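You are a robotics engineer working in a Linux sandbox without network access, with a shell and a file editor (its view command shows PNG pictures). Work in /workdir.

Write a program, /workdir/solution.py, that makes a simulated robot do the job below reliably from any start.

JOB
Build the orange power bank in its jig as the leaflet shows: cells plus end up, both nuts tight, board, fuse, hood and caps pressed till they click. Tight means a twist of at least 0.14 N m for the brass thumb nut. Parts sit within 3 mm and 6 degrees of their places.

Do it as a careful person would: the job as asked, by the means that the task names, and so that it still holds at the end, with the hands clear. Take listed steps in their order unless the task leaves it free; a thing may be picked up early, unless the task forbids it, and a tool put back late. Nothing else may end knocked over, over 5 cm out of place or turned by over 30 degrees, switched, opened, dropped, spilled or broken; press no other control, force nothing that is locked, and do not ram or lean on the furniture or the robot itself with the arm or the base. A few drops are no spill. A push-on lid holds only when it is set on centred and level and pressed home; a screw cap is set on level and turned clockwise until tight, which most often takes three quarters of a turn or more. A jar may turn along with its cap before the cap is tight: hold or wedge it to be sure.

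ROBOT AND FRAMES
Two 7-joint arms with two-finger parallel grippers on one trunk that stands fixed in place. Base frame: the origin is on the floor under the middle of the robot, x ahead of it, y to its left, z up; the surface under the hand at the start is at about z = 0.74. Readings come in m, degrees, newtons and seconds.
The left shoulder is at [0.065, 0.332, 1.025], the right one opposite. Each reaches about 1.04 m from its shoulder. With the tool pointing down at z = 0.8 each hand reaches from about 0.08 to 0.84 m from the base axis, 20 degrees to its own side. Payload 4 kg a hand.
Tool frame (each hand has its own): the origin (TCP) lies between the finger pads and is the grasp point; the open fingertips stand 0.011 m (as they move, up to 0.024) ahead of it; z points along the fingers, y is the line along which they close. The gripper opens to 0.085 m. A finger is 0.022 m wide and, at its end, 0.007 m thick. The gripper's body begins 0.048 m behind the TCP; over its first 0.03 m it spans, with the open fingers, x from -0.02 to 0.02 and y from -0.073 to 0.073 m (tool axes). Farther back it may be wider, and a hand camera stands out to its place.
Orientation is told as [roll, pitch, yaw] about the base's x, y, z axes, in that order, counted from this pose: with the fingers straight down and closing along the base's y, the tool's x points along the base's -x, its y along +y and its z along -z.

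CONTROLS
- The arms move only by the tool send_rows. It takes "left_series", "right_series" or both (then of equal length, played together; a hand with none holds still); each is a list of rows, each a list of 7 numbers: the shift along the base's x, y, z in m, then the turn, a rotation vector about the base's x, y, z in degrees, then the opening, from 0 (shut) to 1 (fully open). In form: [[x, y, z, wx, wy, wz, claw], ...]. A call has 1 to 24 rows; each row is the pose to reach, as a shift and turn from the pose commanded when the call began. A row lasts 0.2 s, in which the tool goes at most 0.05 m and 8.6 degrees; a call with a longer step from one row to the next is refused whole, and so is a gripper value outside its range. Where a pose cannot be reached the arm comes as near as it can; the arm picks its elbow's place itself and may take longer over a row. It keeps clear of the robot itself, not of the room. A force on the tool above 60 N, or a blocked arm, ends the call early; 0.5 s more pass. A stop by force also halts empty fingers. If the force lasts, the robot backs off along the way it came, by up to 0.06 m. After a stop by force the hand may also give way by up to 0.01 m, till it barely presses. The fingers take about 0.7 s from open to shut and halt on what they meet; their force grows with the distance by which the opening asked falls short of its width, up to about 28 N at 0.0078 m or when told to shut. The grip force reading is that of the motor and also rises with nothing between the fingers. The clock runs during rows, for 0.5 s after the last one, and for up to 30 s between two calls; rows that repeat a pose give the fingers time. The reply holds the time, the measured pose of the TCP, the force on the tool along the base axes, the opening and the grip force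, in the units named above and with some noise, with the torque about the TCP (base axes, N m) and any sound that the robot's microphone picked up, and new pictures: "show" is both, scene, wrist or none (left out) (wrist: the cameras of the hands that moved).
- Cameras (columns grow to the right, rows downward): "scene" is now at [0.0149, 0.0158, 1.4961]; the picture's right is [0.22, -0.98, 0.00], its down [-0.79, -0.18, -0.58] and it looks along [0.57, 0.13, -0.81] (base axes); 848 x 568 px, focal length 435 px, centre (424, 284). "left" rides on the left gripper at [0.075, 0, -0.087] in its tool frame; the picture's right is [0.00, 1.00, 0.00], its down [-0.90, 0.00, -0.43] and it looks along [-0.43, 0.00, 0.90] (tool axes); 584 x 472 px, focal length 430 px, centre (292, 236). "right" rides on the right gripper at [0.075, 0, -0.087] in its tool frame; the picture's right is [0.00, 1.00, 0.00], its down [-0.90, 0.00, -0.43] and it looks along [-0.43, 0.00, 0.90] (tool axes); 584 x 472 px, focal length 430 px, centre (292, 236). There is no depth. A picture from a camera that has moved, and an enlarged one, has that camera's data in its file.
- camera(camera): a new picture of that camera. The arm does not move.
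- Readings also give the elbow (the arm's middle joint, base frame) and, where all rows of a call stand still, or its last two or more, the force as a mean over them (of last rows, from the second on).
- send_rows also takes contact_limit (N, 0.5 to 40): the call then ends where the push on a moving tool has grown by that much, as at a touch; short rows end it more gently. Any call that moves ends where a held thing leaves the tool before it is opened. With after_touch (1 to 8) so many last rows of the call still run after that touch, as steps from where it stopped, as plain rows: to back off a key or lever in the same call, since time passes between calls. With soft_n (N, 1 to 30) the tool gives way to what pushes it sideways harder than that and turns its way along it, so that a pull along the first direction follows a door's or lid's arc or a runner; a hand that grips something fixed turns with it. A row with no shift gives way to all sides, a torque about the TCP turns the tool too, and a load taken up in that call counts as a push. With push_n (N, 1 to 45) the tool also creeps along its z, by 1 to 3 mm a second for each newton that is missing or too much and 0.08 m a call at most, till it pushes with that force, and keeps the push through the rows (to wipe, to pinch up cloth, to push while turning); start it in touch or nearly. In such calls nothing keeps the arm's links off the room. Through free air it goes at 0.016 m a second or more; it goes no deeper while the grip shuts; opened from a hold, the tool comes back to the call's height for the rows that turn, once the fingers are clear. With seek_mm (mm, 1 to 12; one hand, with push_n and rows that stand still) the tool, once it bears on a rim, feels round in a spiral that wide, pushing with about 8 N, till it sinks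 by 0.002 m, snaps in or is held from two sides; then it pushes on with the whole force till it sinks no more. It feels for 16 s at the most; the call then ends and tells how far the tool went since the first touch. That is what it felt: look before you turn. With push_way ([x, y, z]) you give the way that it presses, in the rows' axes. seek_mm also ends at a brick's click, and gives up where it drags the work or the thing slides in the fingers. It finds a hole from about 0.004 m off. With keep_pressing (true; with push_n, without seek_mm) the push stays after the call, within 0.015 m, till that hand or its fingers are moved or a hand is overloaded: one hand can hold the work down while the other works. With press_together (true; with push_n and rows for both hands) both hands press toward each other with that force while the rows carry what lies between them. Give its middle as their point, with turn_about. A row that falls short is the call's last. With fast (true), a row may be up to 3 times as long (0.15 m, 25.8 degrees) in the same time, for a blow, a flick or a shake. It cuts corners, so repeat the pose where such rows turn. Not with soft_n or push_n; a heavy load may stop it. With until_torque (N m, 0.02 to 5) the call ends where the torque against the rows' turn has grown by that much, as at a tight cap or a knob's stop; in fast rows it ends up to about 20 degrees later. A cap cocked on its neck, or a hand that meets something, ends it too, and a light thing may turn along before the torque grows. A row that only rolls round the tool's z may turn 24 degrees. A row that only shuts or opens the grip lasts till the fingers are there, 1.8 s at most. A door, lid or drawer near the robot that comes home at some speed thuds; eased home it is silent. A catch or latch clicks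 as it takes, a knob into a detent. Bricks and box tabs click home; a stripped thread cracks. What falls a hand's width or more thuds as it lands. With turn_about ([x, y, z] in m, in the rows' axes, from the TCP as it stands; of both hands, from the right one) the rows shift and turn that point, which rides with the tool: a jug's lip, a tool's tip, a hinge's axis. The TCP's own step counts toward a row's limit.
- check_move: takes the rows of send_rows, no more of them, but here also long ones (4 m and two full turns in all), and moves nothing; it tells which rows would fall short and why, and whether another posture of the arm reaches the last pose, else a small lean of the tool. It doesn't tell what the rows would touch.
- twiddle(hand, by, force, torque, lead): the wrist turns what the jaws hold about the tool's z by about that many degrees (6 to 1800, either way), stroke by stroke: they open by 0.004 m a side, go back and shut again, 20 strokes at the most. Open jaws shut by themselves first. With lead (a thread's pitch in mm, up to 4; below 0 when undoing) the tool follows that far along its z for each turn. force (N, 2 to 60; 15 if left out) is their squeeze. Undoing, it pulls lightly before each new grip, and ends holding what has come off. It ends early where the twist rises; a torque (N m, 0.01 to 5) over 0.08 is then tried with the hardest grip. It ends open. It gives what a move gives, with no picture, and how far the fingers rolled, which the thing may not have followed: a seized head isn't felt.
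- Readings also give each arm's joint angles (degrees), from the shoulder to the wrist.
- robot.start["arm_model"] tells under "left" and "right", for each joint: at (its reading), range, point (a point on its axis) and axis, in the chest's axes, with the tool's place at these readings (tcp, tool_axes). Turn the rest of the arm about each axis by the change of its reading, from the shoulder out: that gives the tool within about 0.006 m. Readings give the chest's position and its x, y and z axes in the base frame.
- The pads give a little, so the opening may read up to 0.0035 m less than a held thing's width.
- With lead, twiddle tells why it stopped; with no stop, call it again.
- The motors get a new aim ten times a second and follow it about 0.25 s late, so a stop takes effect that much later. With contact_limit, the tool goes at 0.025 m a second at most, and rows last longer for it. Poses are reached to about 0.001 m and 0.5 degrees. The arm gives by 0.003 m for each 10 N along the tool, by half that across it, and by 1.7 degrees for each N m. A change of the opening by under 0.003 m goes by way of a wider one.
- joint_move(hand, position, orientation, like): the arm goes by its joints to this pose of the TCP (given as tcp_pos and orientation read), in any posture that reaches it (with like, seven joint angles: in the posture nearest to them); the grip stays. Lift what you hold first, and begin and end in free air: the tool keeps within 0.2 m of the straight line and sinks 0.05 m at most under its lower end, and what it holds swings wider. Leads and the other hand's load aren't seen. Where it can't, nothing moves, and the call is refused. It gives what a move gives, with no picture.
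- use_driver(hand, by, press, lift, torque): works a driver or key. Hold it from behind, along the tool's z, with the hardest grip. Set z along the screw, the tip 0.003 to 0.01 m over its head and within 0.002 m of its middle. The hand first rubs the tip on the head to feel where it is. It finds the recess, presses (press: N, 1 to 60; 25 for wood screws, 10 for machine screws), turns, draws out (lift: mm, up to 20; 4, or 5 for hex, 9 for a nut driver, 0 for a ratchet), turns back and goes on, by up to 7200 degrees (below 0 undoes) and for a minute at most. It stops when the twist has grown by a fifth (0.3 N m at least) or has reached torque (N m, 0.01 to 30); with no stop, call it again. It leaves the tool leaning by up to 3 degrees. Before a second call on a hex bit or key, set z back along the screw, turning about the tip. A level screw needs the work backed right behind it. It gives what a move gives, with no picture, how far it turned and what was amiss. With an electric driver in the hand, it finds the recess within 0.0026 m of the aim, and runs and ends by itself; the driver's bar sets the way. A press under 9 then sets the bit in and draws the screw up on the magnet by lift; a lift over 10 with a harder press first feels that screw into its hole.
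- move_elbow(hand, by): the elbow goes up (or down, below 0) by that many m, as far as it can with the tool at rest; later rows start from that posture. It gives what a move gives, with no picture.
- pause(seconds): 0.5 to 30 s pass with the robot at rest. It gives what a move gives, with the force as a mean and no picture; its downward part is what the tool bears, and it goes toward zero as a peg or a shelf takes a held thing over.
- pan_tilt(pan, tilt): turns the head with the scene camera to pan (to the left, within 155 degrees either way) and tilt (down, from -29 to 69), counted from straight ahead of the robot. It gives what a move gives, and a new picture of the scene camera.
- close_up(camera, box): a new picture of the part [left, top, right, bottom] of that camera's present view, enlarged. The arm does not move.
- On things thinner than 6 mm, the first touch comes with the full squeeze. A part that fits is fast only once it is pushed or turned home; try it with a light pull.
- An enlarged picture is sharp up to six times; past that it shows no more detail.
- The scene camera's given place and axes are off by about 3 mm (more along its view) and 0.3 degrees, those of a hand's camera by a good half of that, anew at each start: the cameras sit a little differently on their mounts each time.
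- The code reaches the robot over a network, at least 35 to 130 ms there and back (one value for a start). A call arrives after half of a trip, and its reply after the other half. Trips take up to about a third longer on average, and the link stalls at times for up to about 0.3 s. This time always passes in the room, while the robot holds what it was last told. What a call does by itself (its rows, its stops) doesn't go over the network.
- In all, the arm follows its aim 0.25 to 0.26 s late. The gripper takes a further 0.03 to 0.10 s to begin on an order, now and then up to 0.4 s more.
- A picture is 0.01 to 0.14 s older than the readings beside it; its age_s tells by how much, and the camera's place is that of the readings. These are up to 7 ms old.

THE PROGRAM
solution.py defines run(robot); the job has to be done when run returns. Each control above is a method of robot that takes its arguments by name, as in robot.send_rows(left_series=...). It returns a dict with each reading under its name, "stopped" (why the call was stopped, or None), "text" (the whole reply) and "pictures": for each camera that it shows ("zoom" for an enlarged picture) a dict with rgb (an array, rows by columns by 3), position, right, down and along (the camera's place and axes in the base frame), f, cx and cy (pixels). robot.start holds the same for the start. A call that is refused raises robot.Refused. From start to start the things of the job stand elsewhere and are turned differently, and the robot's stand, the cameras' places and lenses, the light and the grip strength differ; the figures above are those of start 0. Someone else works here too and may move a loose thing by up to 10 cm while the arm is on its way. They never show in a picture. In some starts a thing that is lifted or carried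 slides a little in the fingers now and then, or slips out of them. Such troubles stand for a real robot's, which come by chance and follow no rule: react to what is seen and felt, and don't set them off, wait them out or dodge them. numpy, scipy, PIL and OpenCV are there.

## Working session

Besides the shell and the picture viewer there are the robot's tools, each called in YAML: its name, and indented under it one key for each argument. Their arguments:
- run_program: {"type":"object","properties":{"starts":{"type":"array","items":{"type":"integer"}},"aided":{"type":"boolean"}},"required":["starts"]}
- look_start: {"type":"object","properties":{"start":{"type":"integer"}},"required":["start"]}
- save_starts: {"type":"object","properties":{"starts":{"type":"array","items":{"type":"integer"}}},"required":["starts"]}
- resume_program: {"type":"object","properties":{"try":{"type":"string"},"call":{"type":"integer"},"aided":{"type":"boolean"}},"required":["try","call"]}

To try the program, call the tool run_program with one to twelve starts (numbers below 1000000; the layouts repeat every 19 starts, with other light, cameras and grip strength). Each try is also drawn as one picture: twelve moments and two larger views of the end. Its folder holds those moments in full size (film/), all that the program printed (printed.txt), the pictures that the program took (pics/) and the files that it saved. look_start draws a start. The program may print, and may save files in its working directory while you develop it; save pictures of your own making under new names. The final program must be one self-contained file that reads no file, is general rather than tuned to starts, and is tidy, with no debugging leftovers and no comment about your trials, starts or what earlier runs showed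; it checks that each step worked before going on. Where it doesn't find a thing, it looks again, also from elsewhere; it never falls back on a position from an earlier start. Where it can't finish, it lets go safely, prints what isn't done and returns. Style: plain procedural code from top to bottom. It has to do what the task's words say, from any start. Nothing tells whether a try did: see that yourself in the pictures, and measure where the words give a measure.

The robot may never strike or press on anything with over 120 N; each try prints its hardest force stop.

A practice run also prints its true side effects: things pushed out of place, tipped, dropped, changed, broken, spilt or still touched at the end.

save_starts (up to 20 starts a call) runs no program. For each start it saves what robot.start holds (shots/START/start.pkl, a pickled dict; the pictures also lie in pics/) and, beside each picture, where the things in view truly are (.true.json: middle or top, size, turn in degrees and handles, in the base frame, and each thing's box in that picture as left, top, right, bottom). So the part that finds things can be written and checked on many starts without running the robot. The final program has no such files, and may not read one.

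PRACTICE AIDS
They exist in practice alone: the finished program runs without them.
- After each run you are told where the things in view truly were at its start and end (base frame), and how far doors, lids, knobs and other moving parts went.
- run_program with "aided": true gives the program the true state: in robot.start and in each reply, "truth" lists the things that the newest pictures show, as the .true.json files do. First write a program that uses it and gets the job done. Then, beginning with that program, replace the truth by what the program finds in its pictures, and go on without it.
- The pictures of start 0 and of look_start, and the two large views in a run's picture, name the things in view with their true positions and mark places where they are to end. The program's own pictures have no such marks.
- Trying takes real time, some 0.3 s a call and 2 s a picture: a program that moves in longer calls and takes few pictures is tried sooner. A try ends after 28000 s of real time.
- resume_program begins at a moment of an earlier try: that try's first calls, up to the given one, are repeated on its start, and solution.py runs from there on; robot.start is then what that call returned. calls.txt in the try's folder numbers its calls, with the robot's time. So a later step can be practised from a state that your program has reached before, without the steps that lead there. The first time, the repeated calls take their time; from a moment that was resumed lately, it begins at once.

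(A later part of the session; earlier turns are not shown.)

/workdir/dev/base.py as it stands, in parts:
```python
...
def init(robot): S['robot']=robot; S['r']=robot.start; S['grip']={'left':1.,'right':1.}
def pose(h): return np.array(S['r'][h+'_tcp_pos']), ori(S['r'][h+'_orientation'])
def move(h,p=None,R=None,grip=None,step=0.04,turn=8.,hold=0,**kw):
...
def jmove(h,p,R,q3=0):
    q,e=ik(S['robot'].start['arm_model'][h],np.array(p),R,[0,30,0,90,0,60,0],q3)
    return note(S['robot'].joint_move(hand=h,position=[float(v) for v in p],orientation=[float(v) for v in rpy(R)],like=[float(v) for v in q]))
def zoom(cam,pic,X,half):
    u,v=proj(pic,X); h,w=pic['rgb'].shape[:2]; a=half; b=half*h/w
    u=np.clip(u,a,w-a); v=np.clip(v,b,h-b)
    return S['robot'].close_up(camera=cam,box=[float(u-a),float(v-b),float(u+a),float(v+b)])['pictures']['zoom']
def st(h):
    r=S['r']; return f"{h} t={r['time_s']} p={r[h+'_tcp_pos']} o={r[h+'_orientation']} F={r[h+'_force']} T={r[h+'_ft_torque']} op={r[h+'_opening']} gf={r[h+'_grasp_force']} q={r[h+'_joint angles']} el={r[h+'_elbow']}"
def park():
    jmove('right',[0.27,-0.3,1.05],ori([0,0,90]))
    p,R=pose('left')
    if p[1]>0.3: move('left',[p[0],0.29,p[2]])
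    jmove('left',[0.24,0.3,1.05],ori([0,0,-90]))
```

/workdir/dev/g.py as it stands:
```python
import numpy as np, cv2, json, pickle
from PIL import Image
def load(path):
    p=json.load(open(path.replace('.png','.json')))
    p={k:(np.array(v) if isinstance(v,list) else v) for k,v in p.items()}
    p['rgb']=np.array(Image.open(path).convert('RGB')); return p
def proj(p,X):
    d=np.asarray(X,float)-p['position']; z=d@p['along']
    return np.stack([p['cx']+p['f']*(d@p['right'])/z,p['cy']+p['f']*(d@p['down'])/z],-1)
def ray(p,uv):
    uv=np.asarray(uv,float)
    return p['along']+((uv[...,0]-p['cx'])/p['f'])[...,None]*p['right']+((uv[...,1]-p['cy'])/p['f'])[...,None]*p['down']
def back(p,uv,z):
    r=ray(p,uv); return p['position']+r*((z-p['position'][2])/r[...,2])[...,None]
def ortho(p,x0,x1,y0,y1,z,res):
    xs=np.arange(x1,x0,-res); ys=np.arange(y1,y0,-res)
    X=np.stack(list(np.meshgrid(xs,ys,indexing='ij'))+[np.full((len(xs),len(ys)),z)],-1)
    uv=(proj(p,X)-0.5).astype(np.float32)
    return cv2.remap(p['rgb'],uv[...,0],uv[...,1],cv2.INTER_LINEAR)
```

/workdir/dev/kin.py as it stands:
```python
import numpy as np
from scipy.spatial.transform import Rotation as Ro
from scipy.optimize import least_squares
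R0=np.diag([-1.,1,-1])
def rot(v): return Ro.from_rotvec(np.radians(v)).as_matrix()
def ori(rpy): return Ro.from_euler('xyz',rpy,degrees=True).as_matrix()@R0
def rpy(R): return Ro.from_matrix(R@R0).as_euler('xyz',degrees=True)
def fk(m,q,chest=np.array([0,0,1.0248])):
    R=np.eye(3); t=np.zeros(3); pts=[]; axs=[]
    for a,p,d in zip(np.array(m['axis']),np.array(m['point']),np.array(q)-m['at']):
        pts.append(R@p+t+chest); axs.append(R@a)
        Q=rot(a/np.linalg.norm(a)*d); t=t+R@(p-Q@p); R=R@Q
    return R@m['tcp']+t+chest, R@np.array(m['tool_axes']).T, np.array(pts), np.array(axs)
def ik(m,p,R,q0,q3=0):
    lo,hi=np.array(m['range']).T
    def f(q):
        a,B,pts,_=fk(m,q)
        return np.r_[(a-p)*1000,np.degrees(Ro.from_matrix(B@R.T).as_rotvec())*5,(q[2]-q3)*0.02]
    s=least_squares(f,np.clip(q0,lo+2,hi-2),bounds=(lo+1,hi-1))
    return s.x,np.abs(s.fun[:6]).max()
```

```bash
cd /workdir; ls runs/004_start0/pics; cat runs/004_start0/calls.txt; python3 -c "
from PIL import Image
import glob
a=[Image.open(sorted(glob.glob(f'runs/004_start{s}/pics/*_{k}.png'))[-1]) for s,k in ((0,'scene'),(0,'zoom'),(1,'zoom'),(2,'zoom'))]
W=Image.new('RGB',(1696,1136))
for i,m in enumerate(a): W.paste(m,(848*(i%2),568*(i//2)))
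W.save('/tmp/a.png')"
```

```text
000_left.json
000_left.png
000_right.json
000_right.png
000_scene.json
000_scene.png
005_scene.json
005_scene.png
006_zoom.json
006_zoom.png
1 12.5 s joint_move
2 25.7 s joint_move
3 26.8 s pan_tilt
4 26.9 s close_up
```

View /tmp/a.png

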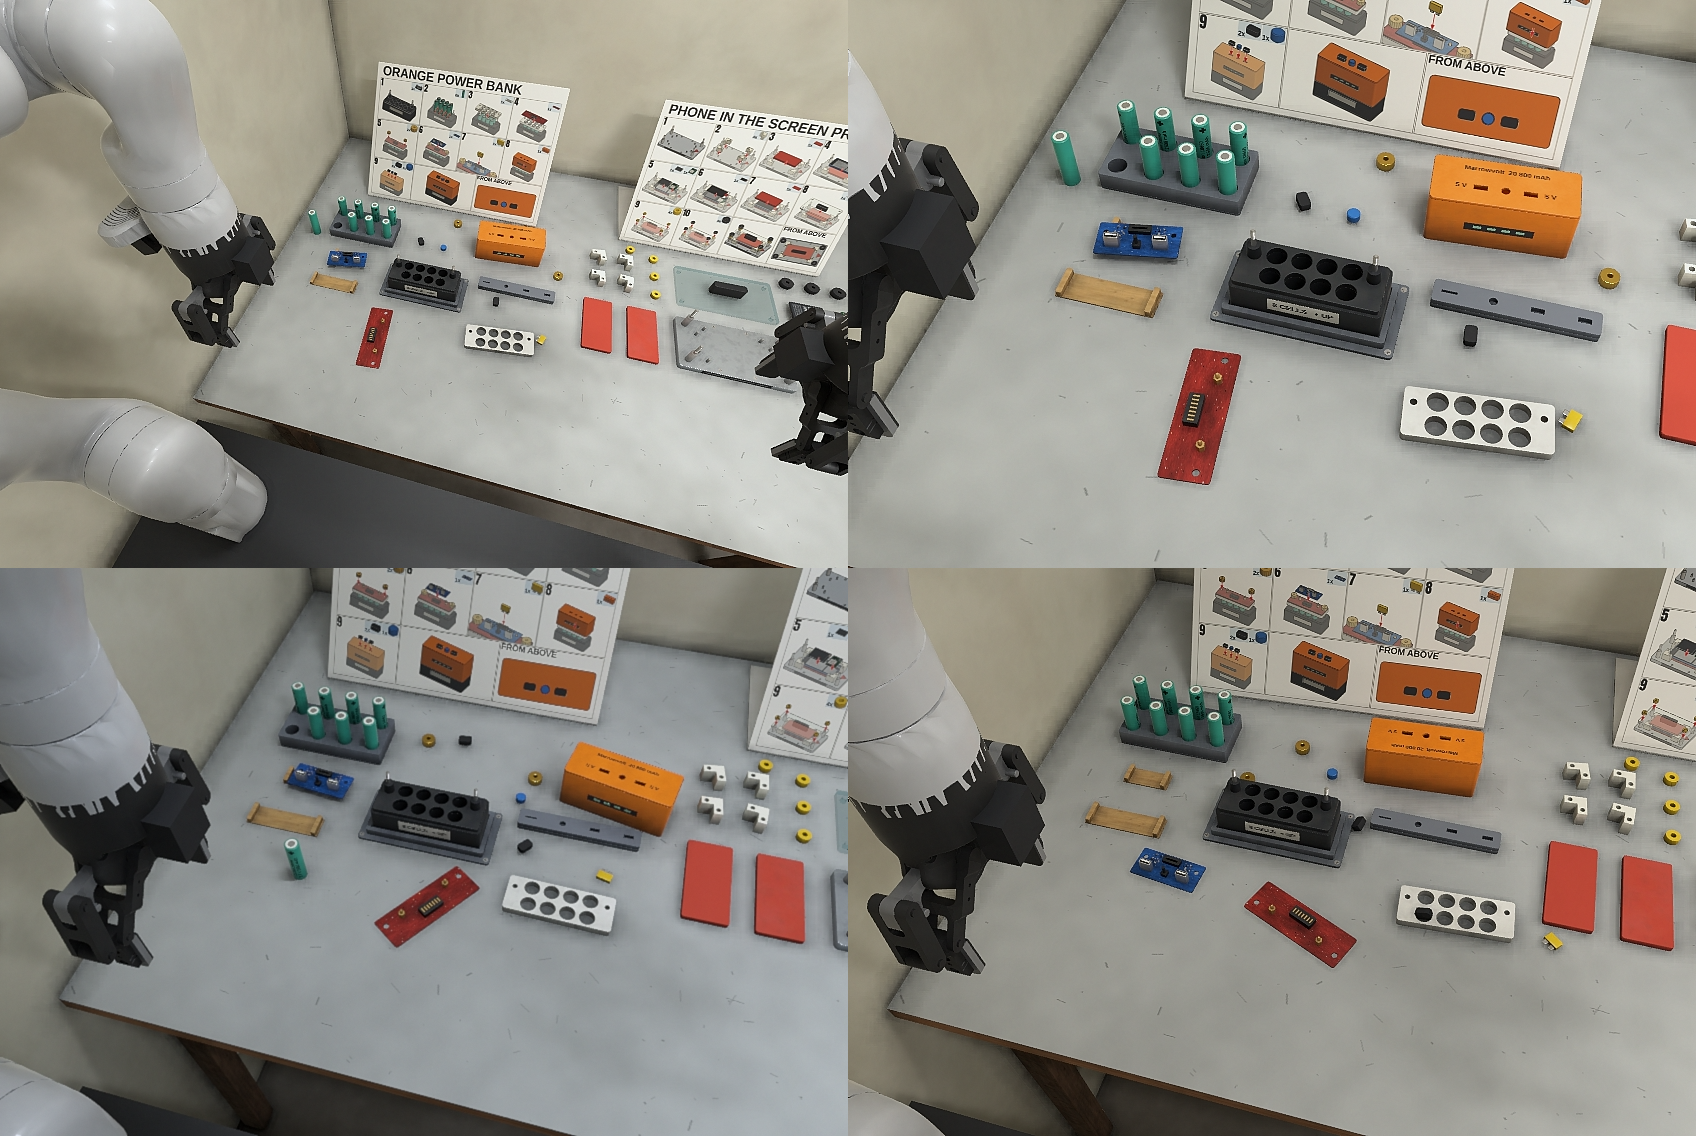

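```bash
cd /workdir; cat >> dev/base.py <<'EOF'
CAM=np.array([0.075,0,-0.087]); ALONG=np.array([-0.431,0,0.902])
def view_pose(X,yaw,tilt,dist):
    """tilt>0: more oblique"""
    R=rot([0,0,yaw])@R0@rot([0,-tilt,0])
    return np.array(X)-R@(CAM+dist*ALONG),R
def look(h,X,yaw,tilt,dist,size,joint=False,name=None):
    p,R=view_pose(X,yaw,tilt,dist)
    if joint: jmove(h,p,R)
    else: move(h,p,R)
    move(h,p,R,hold=1)
    return snap(h,X,size,name)
def snap(h,X,size,name=None,hand=None):
    p,R=pose(h); A=R@np.array([[0,1,0],[-0.902,0,-0.431],ALONG]).T
    pic=dict(position=p+R@CAM,right=A[:,0],down=A[:,1],along=A[:,2],f=430.,cx=292.,cy=236.,rgb=np.zeros((472,584,3)))
    z=zoom(h,pic,X,min(292,max(48,430*size/2/np.linalg.norm(X-pic['position']))))
    if name:
        import pickle; z=dict(z); z['tcp']=pose(h); pickle.dump(z,open(f'/workdir/dev/data/{name}.pkl','wb'))
    return z
EOF
mkdir -p dev/data; cat > solution.py <<'EOF'
import sys,os; sys.path.insert(0,'/workdir/dev')
from base import *
def run(robot):
    print(os.getcwd())
    init(robot); park()
    J=np.array([0.545,0.16,0.785])
    for i,(yaw,tilt,d) in enumerate([(-90,0,.22),(-40,0,.22),(180,0,.22),(90,0,.22),(40,0,.22),(90,-22,.2),(90,30,.25),(180,30,.25),(180,-22,.3)]):
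        look('left',J,yaw,tilt,d,0.2,joint=True,name=f'jig{i}'); print(st('left'))
    for n,X,sz in (('spacer',[.451,-.019,.746],.16),('plate',[.399,.218,.748],.18),('board',[.564,.338,.757],.11),('fuse',[.477,-.097,.743],.04),('black',[.55,.005,.746],.06),('blue',[.654,.14,.746],.04),('bar',[.59,-.035,.745],.19)):
        for i,(yaw,tilt) in enumerate([(180,-22),(180,25),(90,25)]):
            if n=='board' and i==2: pass
            look('left',np.array(X),yaw,tilt,.21,sz,joint=True,name=f'{n}{i}'); print(n,st('left'))
EOF
```

```text
(no output)
```

run_program:
  starts: [0]
  aided: true

```text
start 0: the program crashed; ended at 64 s after 24 calls; force stops 0; side effects: none; picture: runs/005_start0/film.png
truly, at the start (base frame, m): teal cell middle [0.686, 0.39, 0.775], turned -130.0 degrees; teal cell middle [0.686, 0.35, 0.775], turned -93.0 degrees; teal cell middle [0.686, 0.31, 0.775], turned -56.0 degrees; teal cell middle [0.686, 0.27, 0.775], turned -19.0 degrees; teal cell middle [0.63, 0.439, 0.772], turned 158.0 degrees; teal cell middle [0.644, 0.35, 0.775], turned 55.0 degrees; teal cell middle [0.644, 0.31, 0.775], turned 92.0 degrees; teal cell middle [0.644, 0.27, 0.775], turned 129.0 degrees; white cell spacer middle [0.451, -0.019, 0.746], turned -84.0 degrees; red contact plate middle [0.399, 0.218, 0.748], turned -175.0 degrees; brass thumb nut middle [0.738, 0.125, 0.745], turned 82.0 degrees; brass thumb nut middle [0.642, -0.118, 0.745], turned -170.0 degrees; blue control board middle [0.564, 0.338, 0.757], turned -79.0 degrees; yellow fuse middle [0.477, -0.097, 0.743], turned -20.0 degrees; orange hood middle [0.682, -0.002, 0.771], turned -86.0 degrees; blue button cap middle [0.654, 0.14, 0.746], turned -62.0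 degrees
truly, at the end (base frame, m): teal cell middle [0.686, 0.39, 0.775], turned -130.0 degrees; teal cell middle [0.686, 0.35, 0.775], turned -93.0 degrees; teal cell middle [0.686, 0.31, 0.775], turned -56.0 degrees; teal cell middle [0.686, 0.27, 0.775], turned -19.0 degrees; teal cell middle [0.63, 0.439, 0.772], turned 158.0 degrees; teal cell middle [0.644, 0.35, 0.775], turned 55.0 degrees; teal cell middle [0.644, 0.31, 0.775], turned 92.0 degrees; teal cell middle [0.644, 0.27, 0.775], turned 129.0 degrees; white cell spacer middle [0.451, -0.019, 0.746], turned -84.0 degrees; red contact plate middle [0.399, 0.218, 0.748], turned -175.0 degrees; brass thumb nut middle [0.738, 0.125, 0.745], turned 82.0 degrees; brass thumb nut middle [0.642, -0.118, 0.745], turned -170.0 degrees; blue control board middle [0.564, 0.338, 0.757], turned -79.0 degrees; yellow fuse middle [0.477, -0.097, 0.743], turned -20.0 degrees; orange hood middle [0.682, -0.002, 0.771], turned -86.0 degrees; blue button cap middle [0.654, 0.14, 0.746], turned -62.0 degrees
0.0, -0.02] op=0.0849 gf=0.0 q=[19.6, 33.4, 2.4, 89.4, -2.1, 57.3, -156.6] el=[0.2828, 0.2548, 1.3738]
  > left joints allow a turn about the tool's z of: [230.0, -200.0]
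left t=43.9 p=[0.5646, 0.1597, 0.8964] o=[-0.1, 0.0, -180.0] F=[0.1, -0.2, -0.3] T=[-0.06, 0.01, 0.01] op=0.0849 gf=0.0 q=[18.4, 37.7, -0.2, 81.1, 0.2, 61.1, -18.7] el=[0.3069, 0.2529, 1.3585]
  > left joints allow a turn about the tool's z of: [150.0, -290.0]
left t=50.6 p=[0.5458, 0.1395, 0.8966] o=[-0.1, -0.1, 89.7] F=[1.2, -0.6, -0.2] T=[0.01, -0.03, -0.01] op=0.0849 gf=0.1 q=[21.6, 36.4, 0.4, 83.7, -0.1, 59.9, 69.1] el=[0.2941, 0.243, 1.3652]
  > left joints allow a turn about the tool's z of: [100.0, -340.0]
left t=55.3 p=[0.5306, 0.1471, 0.8964] o=[0.0, 0.0, 40.1] F=[1.0, 0.2, 0.6] T=[0.03, -0.02, 0.0] op=0.0849 gf=0.0 q=[21.6, 34.4, 0.9, 87.5, -0.6, 58.1, 119.3] el=[0.2833, 0.2472, 1.3706]
  > left joints allow a turn about the tool's z of: [140.0, -310.0]
left t=58.9 p=[0.545, 0.1842, 0.8756] o=[-0.1, 22.0, 90.0] F=[-0.6, -0.6, 0.5] T=[0.0, 0.01, -0.02] op=0.0849 gf=0.1 q=[3.2, 35.7, -0.3, 94.7, -28.2, 51.6, 104.6] el=[0.3077, 0.3193, 1.3634]
  > left joints allow a turn about the tool's z of: [140.0, -260.0]
left t=64.1 p=[0.545, 0.0633, 0.889] o=[-0.2, -30.1, 90.0] F=[-0.1, -0.1, -0.4] T=[0.0, 0.0, -0.02] op=0.0849 gf=0.2 q=[40.9, 55.4, -0.1, 54.4, 22.4, 90.7, 45.2] el=[0.3261, 0.1055, 1.2655]
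Traceback (most recent call last):
  File "solution.py", line 8, in run
    look('left',J,yaw,tilt,d,0.2,joint=True,name=f'jig{i}'); print(st('left'))
    ~~~~^^^^^^^^^^^^^^^^^^^^^^^^^^^^^^^^^^^^^^^^^^^^^^^^^^^
  File "/workdir/dev/base.py", line 45, in look
    if joint: jmove(h,p,R)
              ~~~~~^^^^^^^
  File "/workdir/dev/base.py", line 26, in jmove
    return note(S['robot'].joint_move(hand=h,position=[float(v) for v in p],orientation=[float(v) for v in rpy(R)],like=[float(v) for v in q]))
                ~~~~~~~~~~~~~~~~~~~~~^^^^^^^^^^^^^^^^^^^^^^^^^^^^^^^^^^^^^^^^^^^^^^^^^^^^^^^^^^^^^^^^^^^^^^^^^^^^^^^^^^^^^^^^^^^^^^^^^^^^^^^^^
Refused: it found no way there; nothing moved
```

```bash
cd /workdir; ls dev/data
```

```text
jig0.pkl
jig1.pkl
jig2.pkl
jig3.pkl
jig4.pkl
jig5.pkl
jig6.pkl
```

```bash
cd /workdir; cat > solution.py <<'EOF'
import sys,os; sys.path.insert(0,'/workdir/dev')
from base import *
def run(robot):
    init(robot); park()
    for n,X,sz in (('board',[.564,.338,.757],.11),('plate',[.399,.218,.748],.18),('spacer',[.451,-.019,.746],.16),('fuse',[.477,-.097,.743],.04),('black',[.545,.005,.746],.05),('bar',[.59,-.035,.745],.19),('blue',[.654,.14,.746],.04),('nut',[.738,.125,.745],.04),('hood',[.682,-.002,.79],.19),('rack',[.665,.33,.78],.22)):
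        for i,(yaw,tilt) in enumerate([(180,-22),(110,-22)] if n in ('hood','nut','rack','blue') else [(180,-22),(110,0)]):
            if n=='rack' and i==1: yaw,tilt=110,0
            try: look('left',np.array(X),yaw,tilt,.23,sz,joint=True,name=f'{n}{i}')
            except robot.Refused as e: print(n,i,e)
EOF
python3 -c "
import pickle
from PIL import Image
a=[pickle.load(open(f'dev/data/jig{i}.pkl','rb'))['rgb'] for i in (0,2,3,4,5,6)]
W=Image.new('RGB',(584*3,472*2))
for i,m in enumerate(a): W.paste(Image.fromarray(m),(584*(i%3),472*(i//3)))
W.save('/tmp/a.png'); print(a[0].shape)"
```

```text
(472, 584, 3)
```

run_program:
  starts: [0]
  aided: true

```text
start 0: the program ran to its end; ended at 168 s after 62 calls; force stops 0; side effects: none; picture: runs/006_start0/film.png
truly, at the start (base frame, m): teal cell middle [0.686, 0.39, 0.775], turned -130.0 degrees; teal cell middle [0.686, 0.35, 0.775], turned -93.0 degrees; teal cell middle [0.686, 0.31, 0.775], turned -56.0 degrees; teal cell middle [0.686, 0.27, 0.775], turned -19.0 degrees; teal cell middle [0.63, 0.439, 0.772], turned 158.0 degrees; teal cell middle [0.644, 0.35, 0.775], turned 55.0 degrees; teal cell middle [0.644, 0.31, 0.775], turned 92.0 degrees; teal cell middle [0.644, 0.27, 0.775], turned 129.0 degrees; white cell spacer middle [0.451, -0.019, 0.746], turned -84.0 degrees; red contact plate middle [0.399, 0.218, 0.748], turned -175.0 degrees; brass thumb nut middle [0.738, 0.125, 0.745], turned 82.0 degrees; brass thumb nut middle [0.642, -0.118, 0.745], turned -170.0 degrees; blue control board middle [0.564, 0.338, 0.757], turned -79.0 degrees; yellow fuse middle [0.477, -0.097, 0.743], turned -20.0 degrees; orange hood middle [0.682, -0.002, 0.771], turned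 -86.0 degrees; blue button cap middle [0.654, 0.14, 0.746], turned -62.0 degrees
truly, at the end (base frame, m): teal cell middle [0.686, 0.39, 0.775], turned -130.0 degrees; teal cell middle [0.686, 0.35, 0.775], turned -93.0 degrees; teal cell middle [0.686, 0.31, 0.775], turned -56.0 degrees; teal cell middle [0.686, 0.27, 0.775], turned -19.0 degrees; teal cell middle [0.63, 0.439, 0.772], turned 158.0 degrees; teal cell middle [0.644, 0.35, 0.775], turned 55.0 degrees; teal cell middle [0.644, 0.31, 0.775], turned 92.0 degrees; teal cell middle [0.644, 0.27, 0.775], turned 129.0 degrees; white cell spacer middle [0.451, -0.019, 0.746], turned -84.0 degrees; red contact plate middle [0.399, 0.218, 0.748], turned -175.0 degrees; brass thumb nut middle [0.738, 0.125, 0.745], turned 82.0 degrees; brass thumb nut middle [0.642, -0.118, 0.745], turned -170.0 degrees; blue control board middle [0.564, 0.338, 0.757], turned -79.0 degrees; yellow fuse middle [0.477, -0.097, 0.743], turned -20.0 degrees; orange hood middle [0.682, -0.002, 0.771], turned -86.0 degrees; blue button cap middle [0.654, 0.14, 0.746], turned -62.0 degrees
  > left joints allow a turn about the tool's z of: [240.0, -240.0]
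  > left joints allow a turn about the tool's z of: [150.0, -290.0]
  > left joints allow a turn about the tool's z of: [280.0, -230.0]
  > left joints allow a turn about the tool's z of: [200.0, -290.0]
  > left joints allow a turn about the tool's z of: [280.0, -160.0]
  > left joints allow a turn about the tool's z of: [190.0, -240.0]
  > left joints allow a turn about the tool's z of: [280.0, -170.0]
  > left joints allow a turn about the tool's z of: [170.0, -220.0]
  > left joints allow a turn about the tool's z of: [270.0, -190.0]
  > left joints allow a turn about the tool's z of: [160.0, -240.0]
  > left joints allow a turn about the tool's z of: [260.0, -180.0]
  > left joints allow a turn about the tool's z of: [150.0, -230.0]
  > left joints allow a turn about the tool's z of: [250.0, -200.0]
  > left joints allow a turn about the tool's z of: [150.0, -280.0]
  > left joints allow a turn about the tool's z of: [230.0, -190.0]
  > left joints allow a turn about the tool's z of: [130.0, -260.0]
  > left joints allow a turn about the tool's z of: [240.0, -170.0]
  > left joints allow a turn about the tool's z of: [150.0, -250.0]
  > left joints allow a turn about the tool's z of: [230.0, -220.0]
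  > left joints allow a turn about the tool's z of: [120.0, -270.0]
```

View /tmp/a.png

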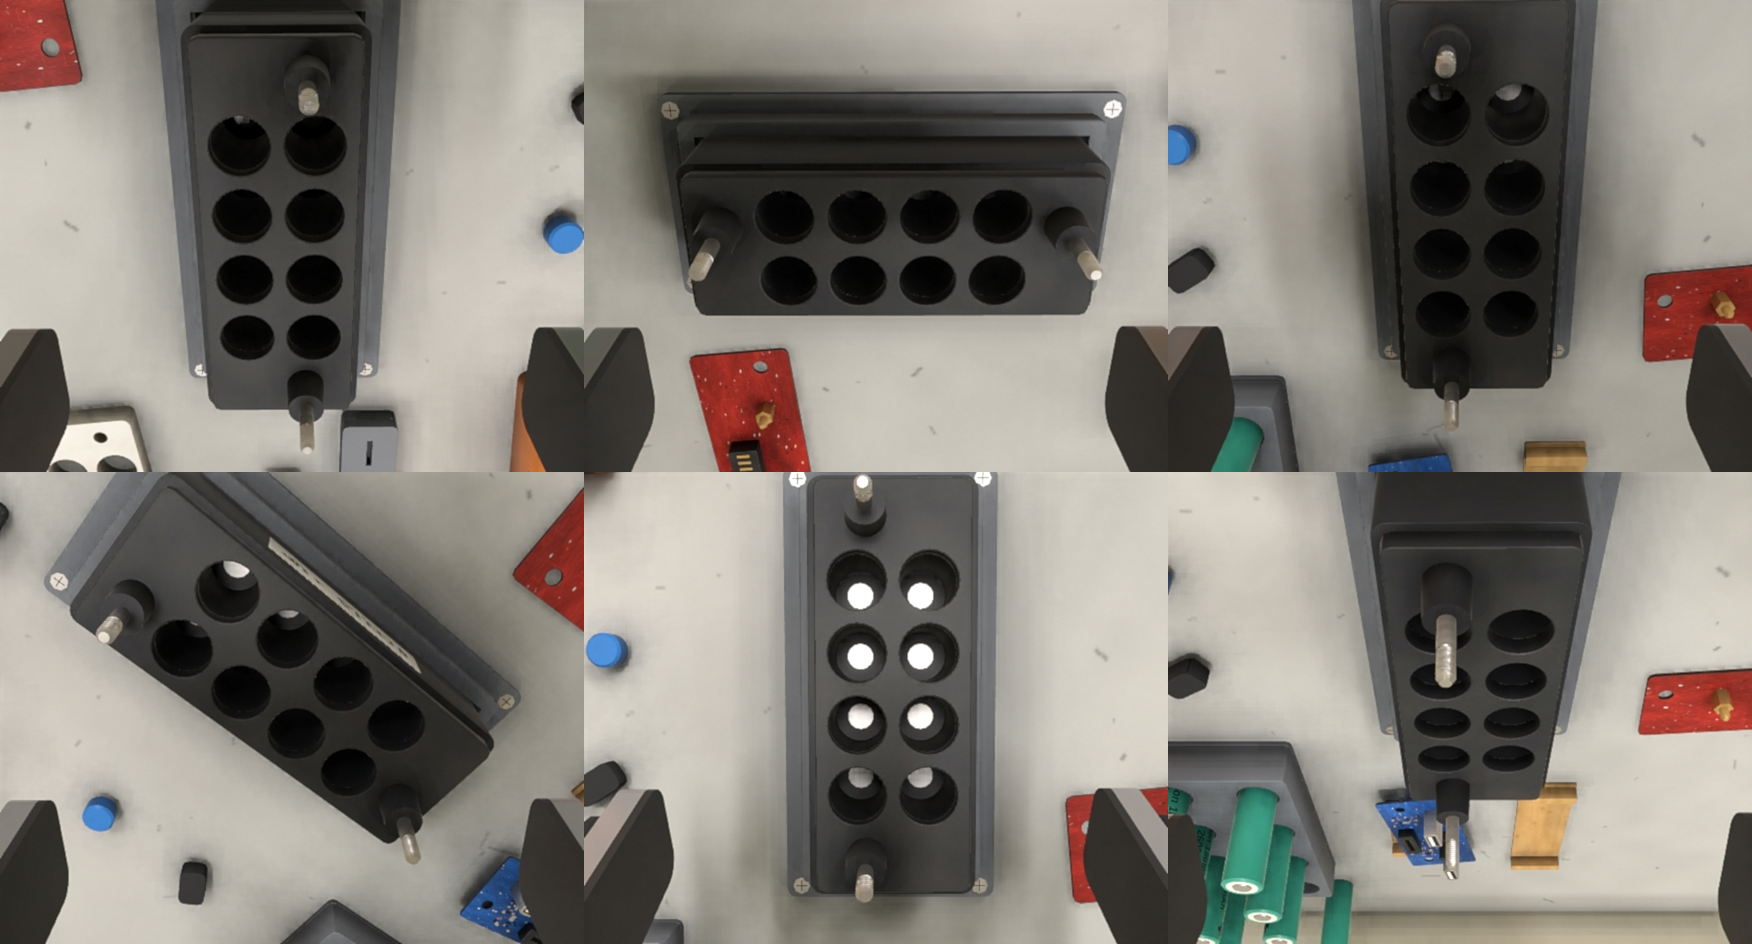

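```bash
cd /workdir; ls dev/data
```

```text
bar0.pkl
bar1.pkl
black0.pkl
black1.pkl
blue0.pkl
blue1.pkl
board0.pkl
board1.pkl
fuse0.pkl
fuse1.pkl
hood0.pkl
hood1.pkl
jig0.pkl
jig1.pkl
jig2.pkl
jig3.pkl
jig4.pkl
jig5.pkl
jig6.pkl
nut0.pkl
nut1.pkl
plate0.pkl
plate1.pkl
rack0.pkl
rack1.pkl
spacer0.pkl
spacer1.pkl
```

```bash
cd /workdir; cat > dev/sheet.py <<'EOF'
import pickle,sys
from PIL import Image
def sheet(ims,out='/tmp/a.png',cols=3,scale=1.0):
    ims=[Image.fromarray(i) if not isinstance(i,Image.Image) else i for i in ims]
    if scale!=1: ims=[i.resize((int(i.width*scale),int(i.height*scale)),Image.LANCZOS) for i in ims]
    w=max(i.width for i in ims); h=max(i.height for i in ims); cols=min(cols,len(ims))
    W=Image.new('RGB',(w*cols,h*((len(ims)+cols-1)//cols)))
    for i,m in enumerate(ims): W.paste(m,(w*(i%cols),h*(i//cols)))
    W.save(out)
def D(n): return pickle.load(open(f'/workdir/dev/data/{n}.pkl','rb'))
if __name__=='__main__':
    sheet([D(n)['rgb'] if '/' not in n else Image.open(n) for n in sys.argv[2:]],sys.argv[1])
EOF
python3 dev/sheet.py /tmp/a.png board0 board1 plate0 plate1 spacer0 spacer1; python3 dev/sheet.py /tmp/b.png fuse0 fuse1 black0 black1 blue1 nut1
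```

```text
(no output)
```

View /tmp/a.png

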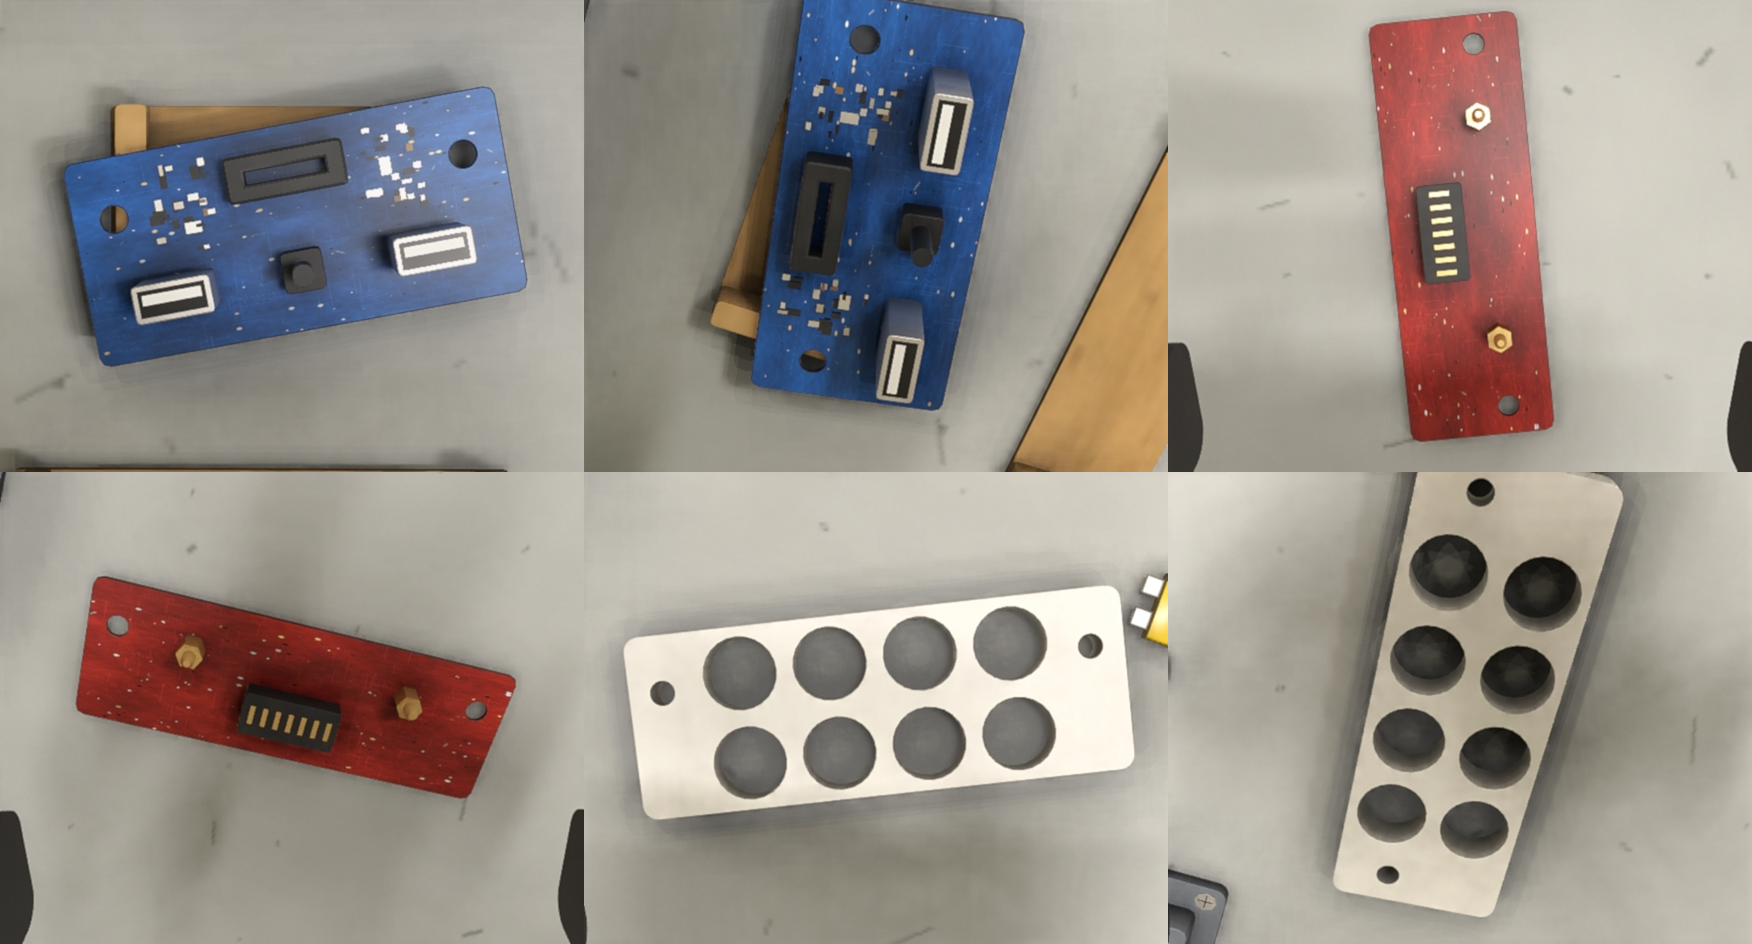

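View /tmp/b.png

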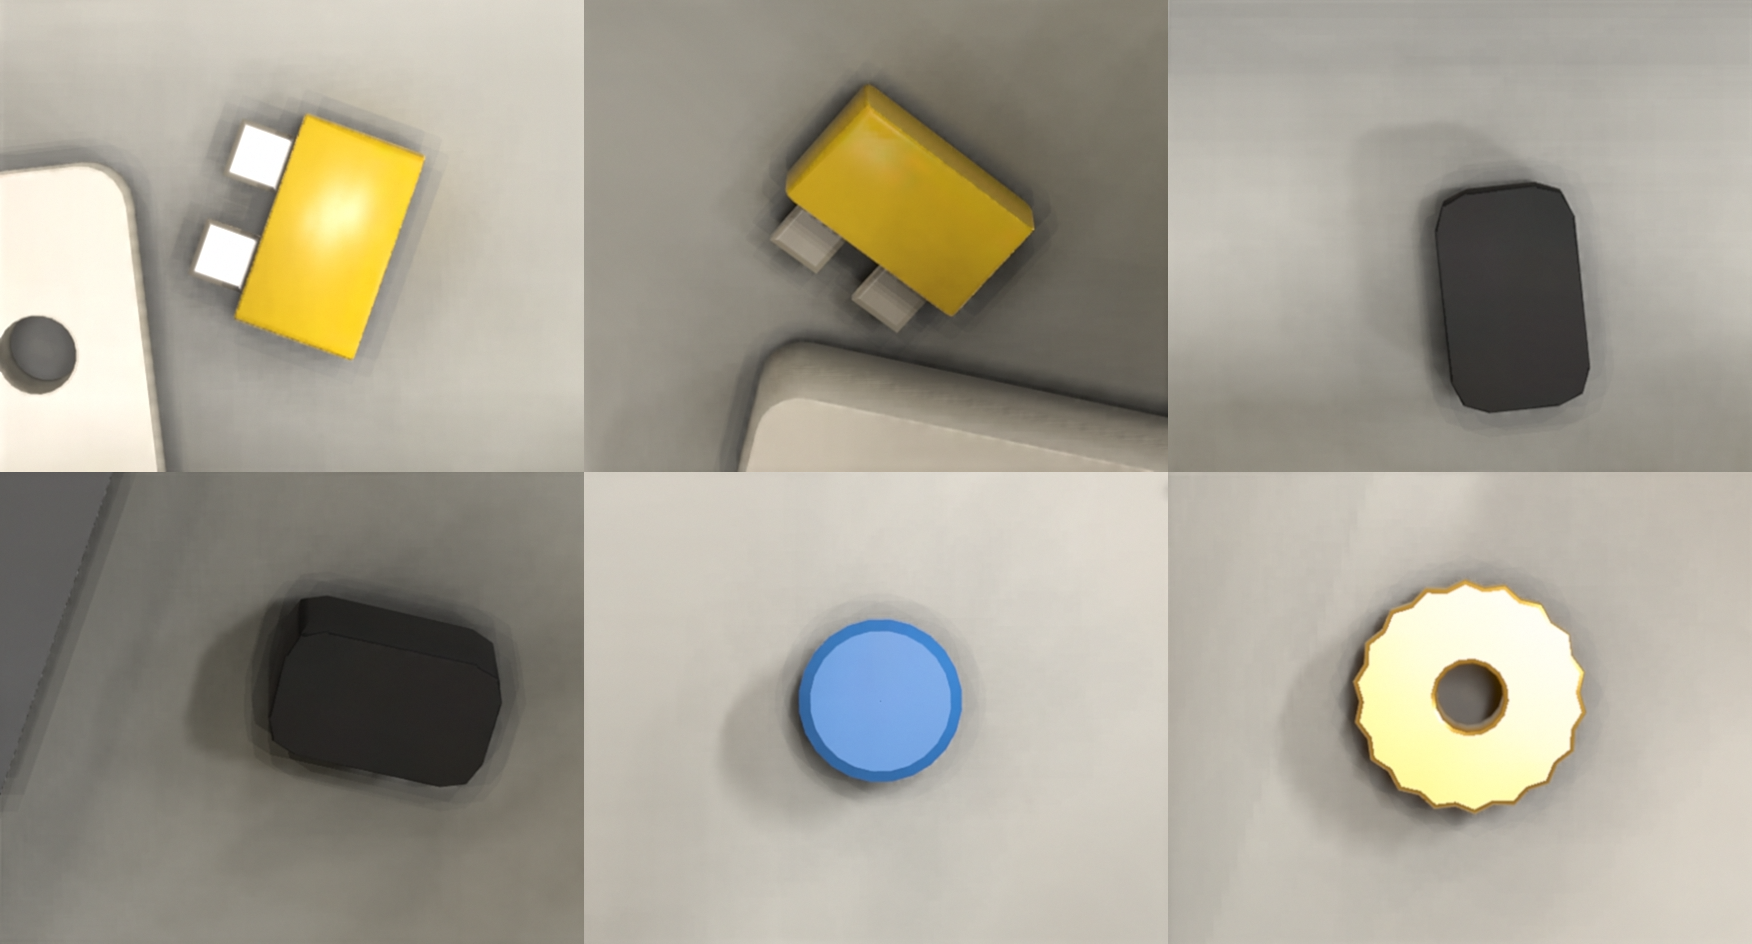

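```bash
cd /workdir/dev; cat > tri.py <<'EOF'
from g import *; from sheet import D
np.set_printoptions(precision=1,suppress=True,linewidth=160)
def tri(obs):
    A=np.zeros((3,3)); b=np.zeros(3); rs=[]
    for n,u,v in obs:
        p=D(n) if isinstance(n,str) else n; r=ray(p,[u,v]); r/=np.linalg.norm(r); M=np.eye(3)-np.outer(r,r); A+=M; b+=M@p['position']; rs.append((M,p['position']))
    X=np.linalg.solve(A,b); return X*1000,np.array([np.linalg.norm(M@(X-c))*1000 for M,c in rs])
def T(name,*obs): print(name,*tri([(n,u%584,v%472) for n,u,v in obs]))
EOF
python3 -c "
from tri import *
T('hole FL',('jig0',239,146),('jig2',789,280),('jig3',1510,313),('jig5',929,795),('jig6',1508,758))
T('hole BL',('jig0',315,145),('jig2',784,216),('jig3',1442,314),('jig5',857,795),('jig6',1443,758))
T('hole FR',('jig0',247,338),('jig2',996,280),('jig3',1517,114),('jig5',929,579),('jig6',1521,631))
T('hole BR',('jig0',313,337),('jig2',1002,215),('jig3',1438,115),('jig5',857,579))
T('stud L',('jig0',309,103),('jig2',697,273),('jig3',1452,425),('jig6',1452,874))
T('stud R',('jig0',307,449),('jig2',1096,273),('jig3',1445,65),('jig6',1445,680))
T('screw BL',('jig2',670,110),('jig3',1390,351),('jig5',802,885))
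T('screw BR',('jig2',1113,108),('jig0',367,369),('jig5',797,478))
T('screw FR',('jig0',200,370),('jig4',58,581),('jig5',982,478))
T('b holeL',('board0',114,218),('board1',813,361))
T('b holeR',('board0',463,153),('board1',864,39))
T('b usbL',('board0',173,299),('board1',900,368))
T('b usbR',('board0',435,249),('board1',947,133))
T('b button',('board0',303,273),('board1',922,254))
T('b slot',('board0',285,171),('board1',821,219))
T('p hole1',('plate0',1473,43),('plate1',476,710))
T('p hole2',('plate0',1508,405),('plate1',117,625))
T('p peg1',('plate0',1479,114),('plate1',404,712))
T('p peg2',('plate0',1501,344),('plate1',187,665))
T('p conn',('plate0',1443,233),('plate1',289,724))
T('s holeL',('spacer0',662,692),('spacer1',1388,875))
T('s holeR',('spacer0',1090,645),('spacer1',1480,491))
T('s BL',('spacer0',740,673),('spacer1',1391,812))
T('s FL',('spacer0',751,762),('spacer1',1474,829))
T('s BR',('spacer0',1010,643),('spacer1',1448,571))
T('f c1',('fuse0',424,156),('fuse1',871,111))
T('f c2',('fuse0',353,358),('fuse1',1029,231))
T('f c3',('fuse0',236,317),('fuse1',953,316))
"; python3 sheet.py /tmp/a.png hood0 hood1 bar0 bar1 rack0 rack1
```

```text
hole FL [527.7 191.2 785. ] [1.3 0.8 0.5 1.  1.1]
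hole BL [552.4 191.5 784.9] [1.2 0.9 0.5 1.1 1.2]
hole FR [528.  117.6 785.5] [1.3 0.8 0.7 1.  1.1]
hole BR [552.7 117.4 783.8] [0.8 0.5 1.  1.2]
stud L [549.1 213.4 820.7] [1.7 2.  1.7 2.6]
stud R [549.7  96.4 819.6] [1.1 0.8 0.8 1.2]
screw BL [577.5 239.4 740.2] [0.5 0.6 0.5]
screw BR [579.3  68.9 739.3] [0.5 1.5 1. ]
screw FR [523.9  96.  812.6] [25.2 26.7  9.3]
b holeL [566.5 372.6 749.5] [1.3 1.3]
b holeR [579.7 304.9 749.4] [1.1 1.1]
b usbL [552.4 359.7 763.8] [1.1 1.1]
b usbR [561.8 311.7 764.2] [1.2 1.2]
b button [557.1 335.8 763. ] [1.2 1.2]
b slot [575.9 339.3 754.5] [1.2 1.2]
p hole1 [415.  186.  871.8] [35.6 35.6]
p hole2 [414.1 186.7 872.2] [39.1 39.1]
p peg1 [409.9 195.5 826.3] [26.6 26.6]
p peg2 [407.5 198.2 817.6] [28.9 28.9]
p conn [399.6 223.  749.4] [1. 1.]
s holeL [454.7  38.7 749.7] [1.1 1.1]
s holeR [468.1 -76.4 749.4] [0.9 0.9]
s BL [460.2  17.9 748.7] [0.8 0.8]
s FL [436.   15.  749.2] [0.9 0.9]
s BR [468.6 -55.  748.7] [0.8 0.8]
f c1 [ 483.6 -108.8  746.4] [1.2 1.2]
f c2 [ 466.3 -102.6  745.4] [0.8 0.8]
f c3 [469.7 -92.4 745.1] [1. 1.]
```

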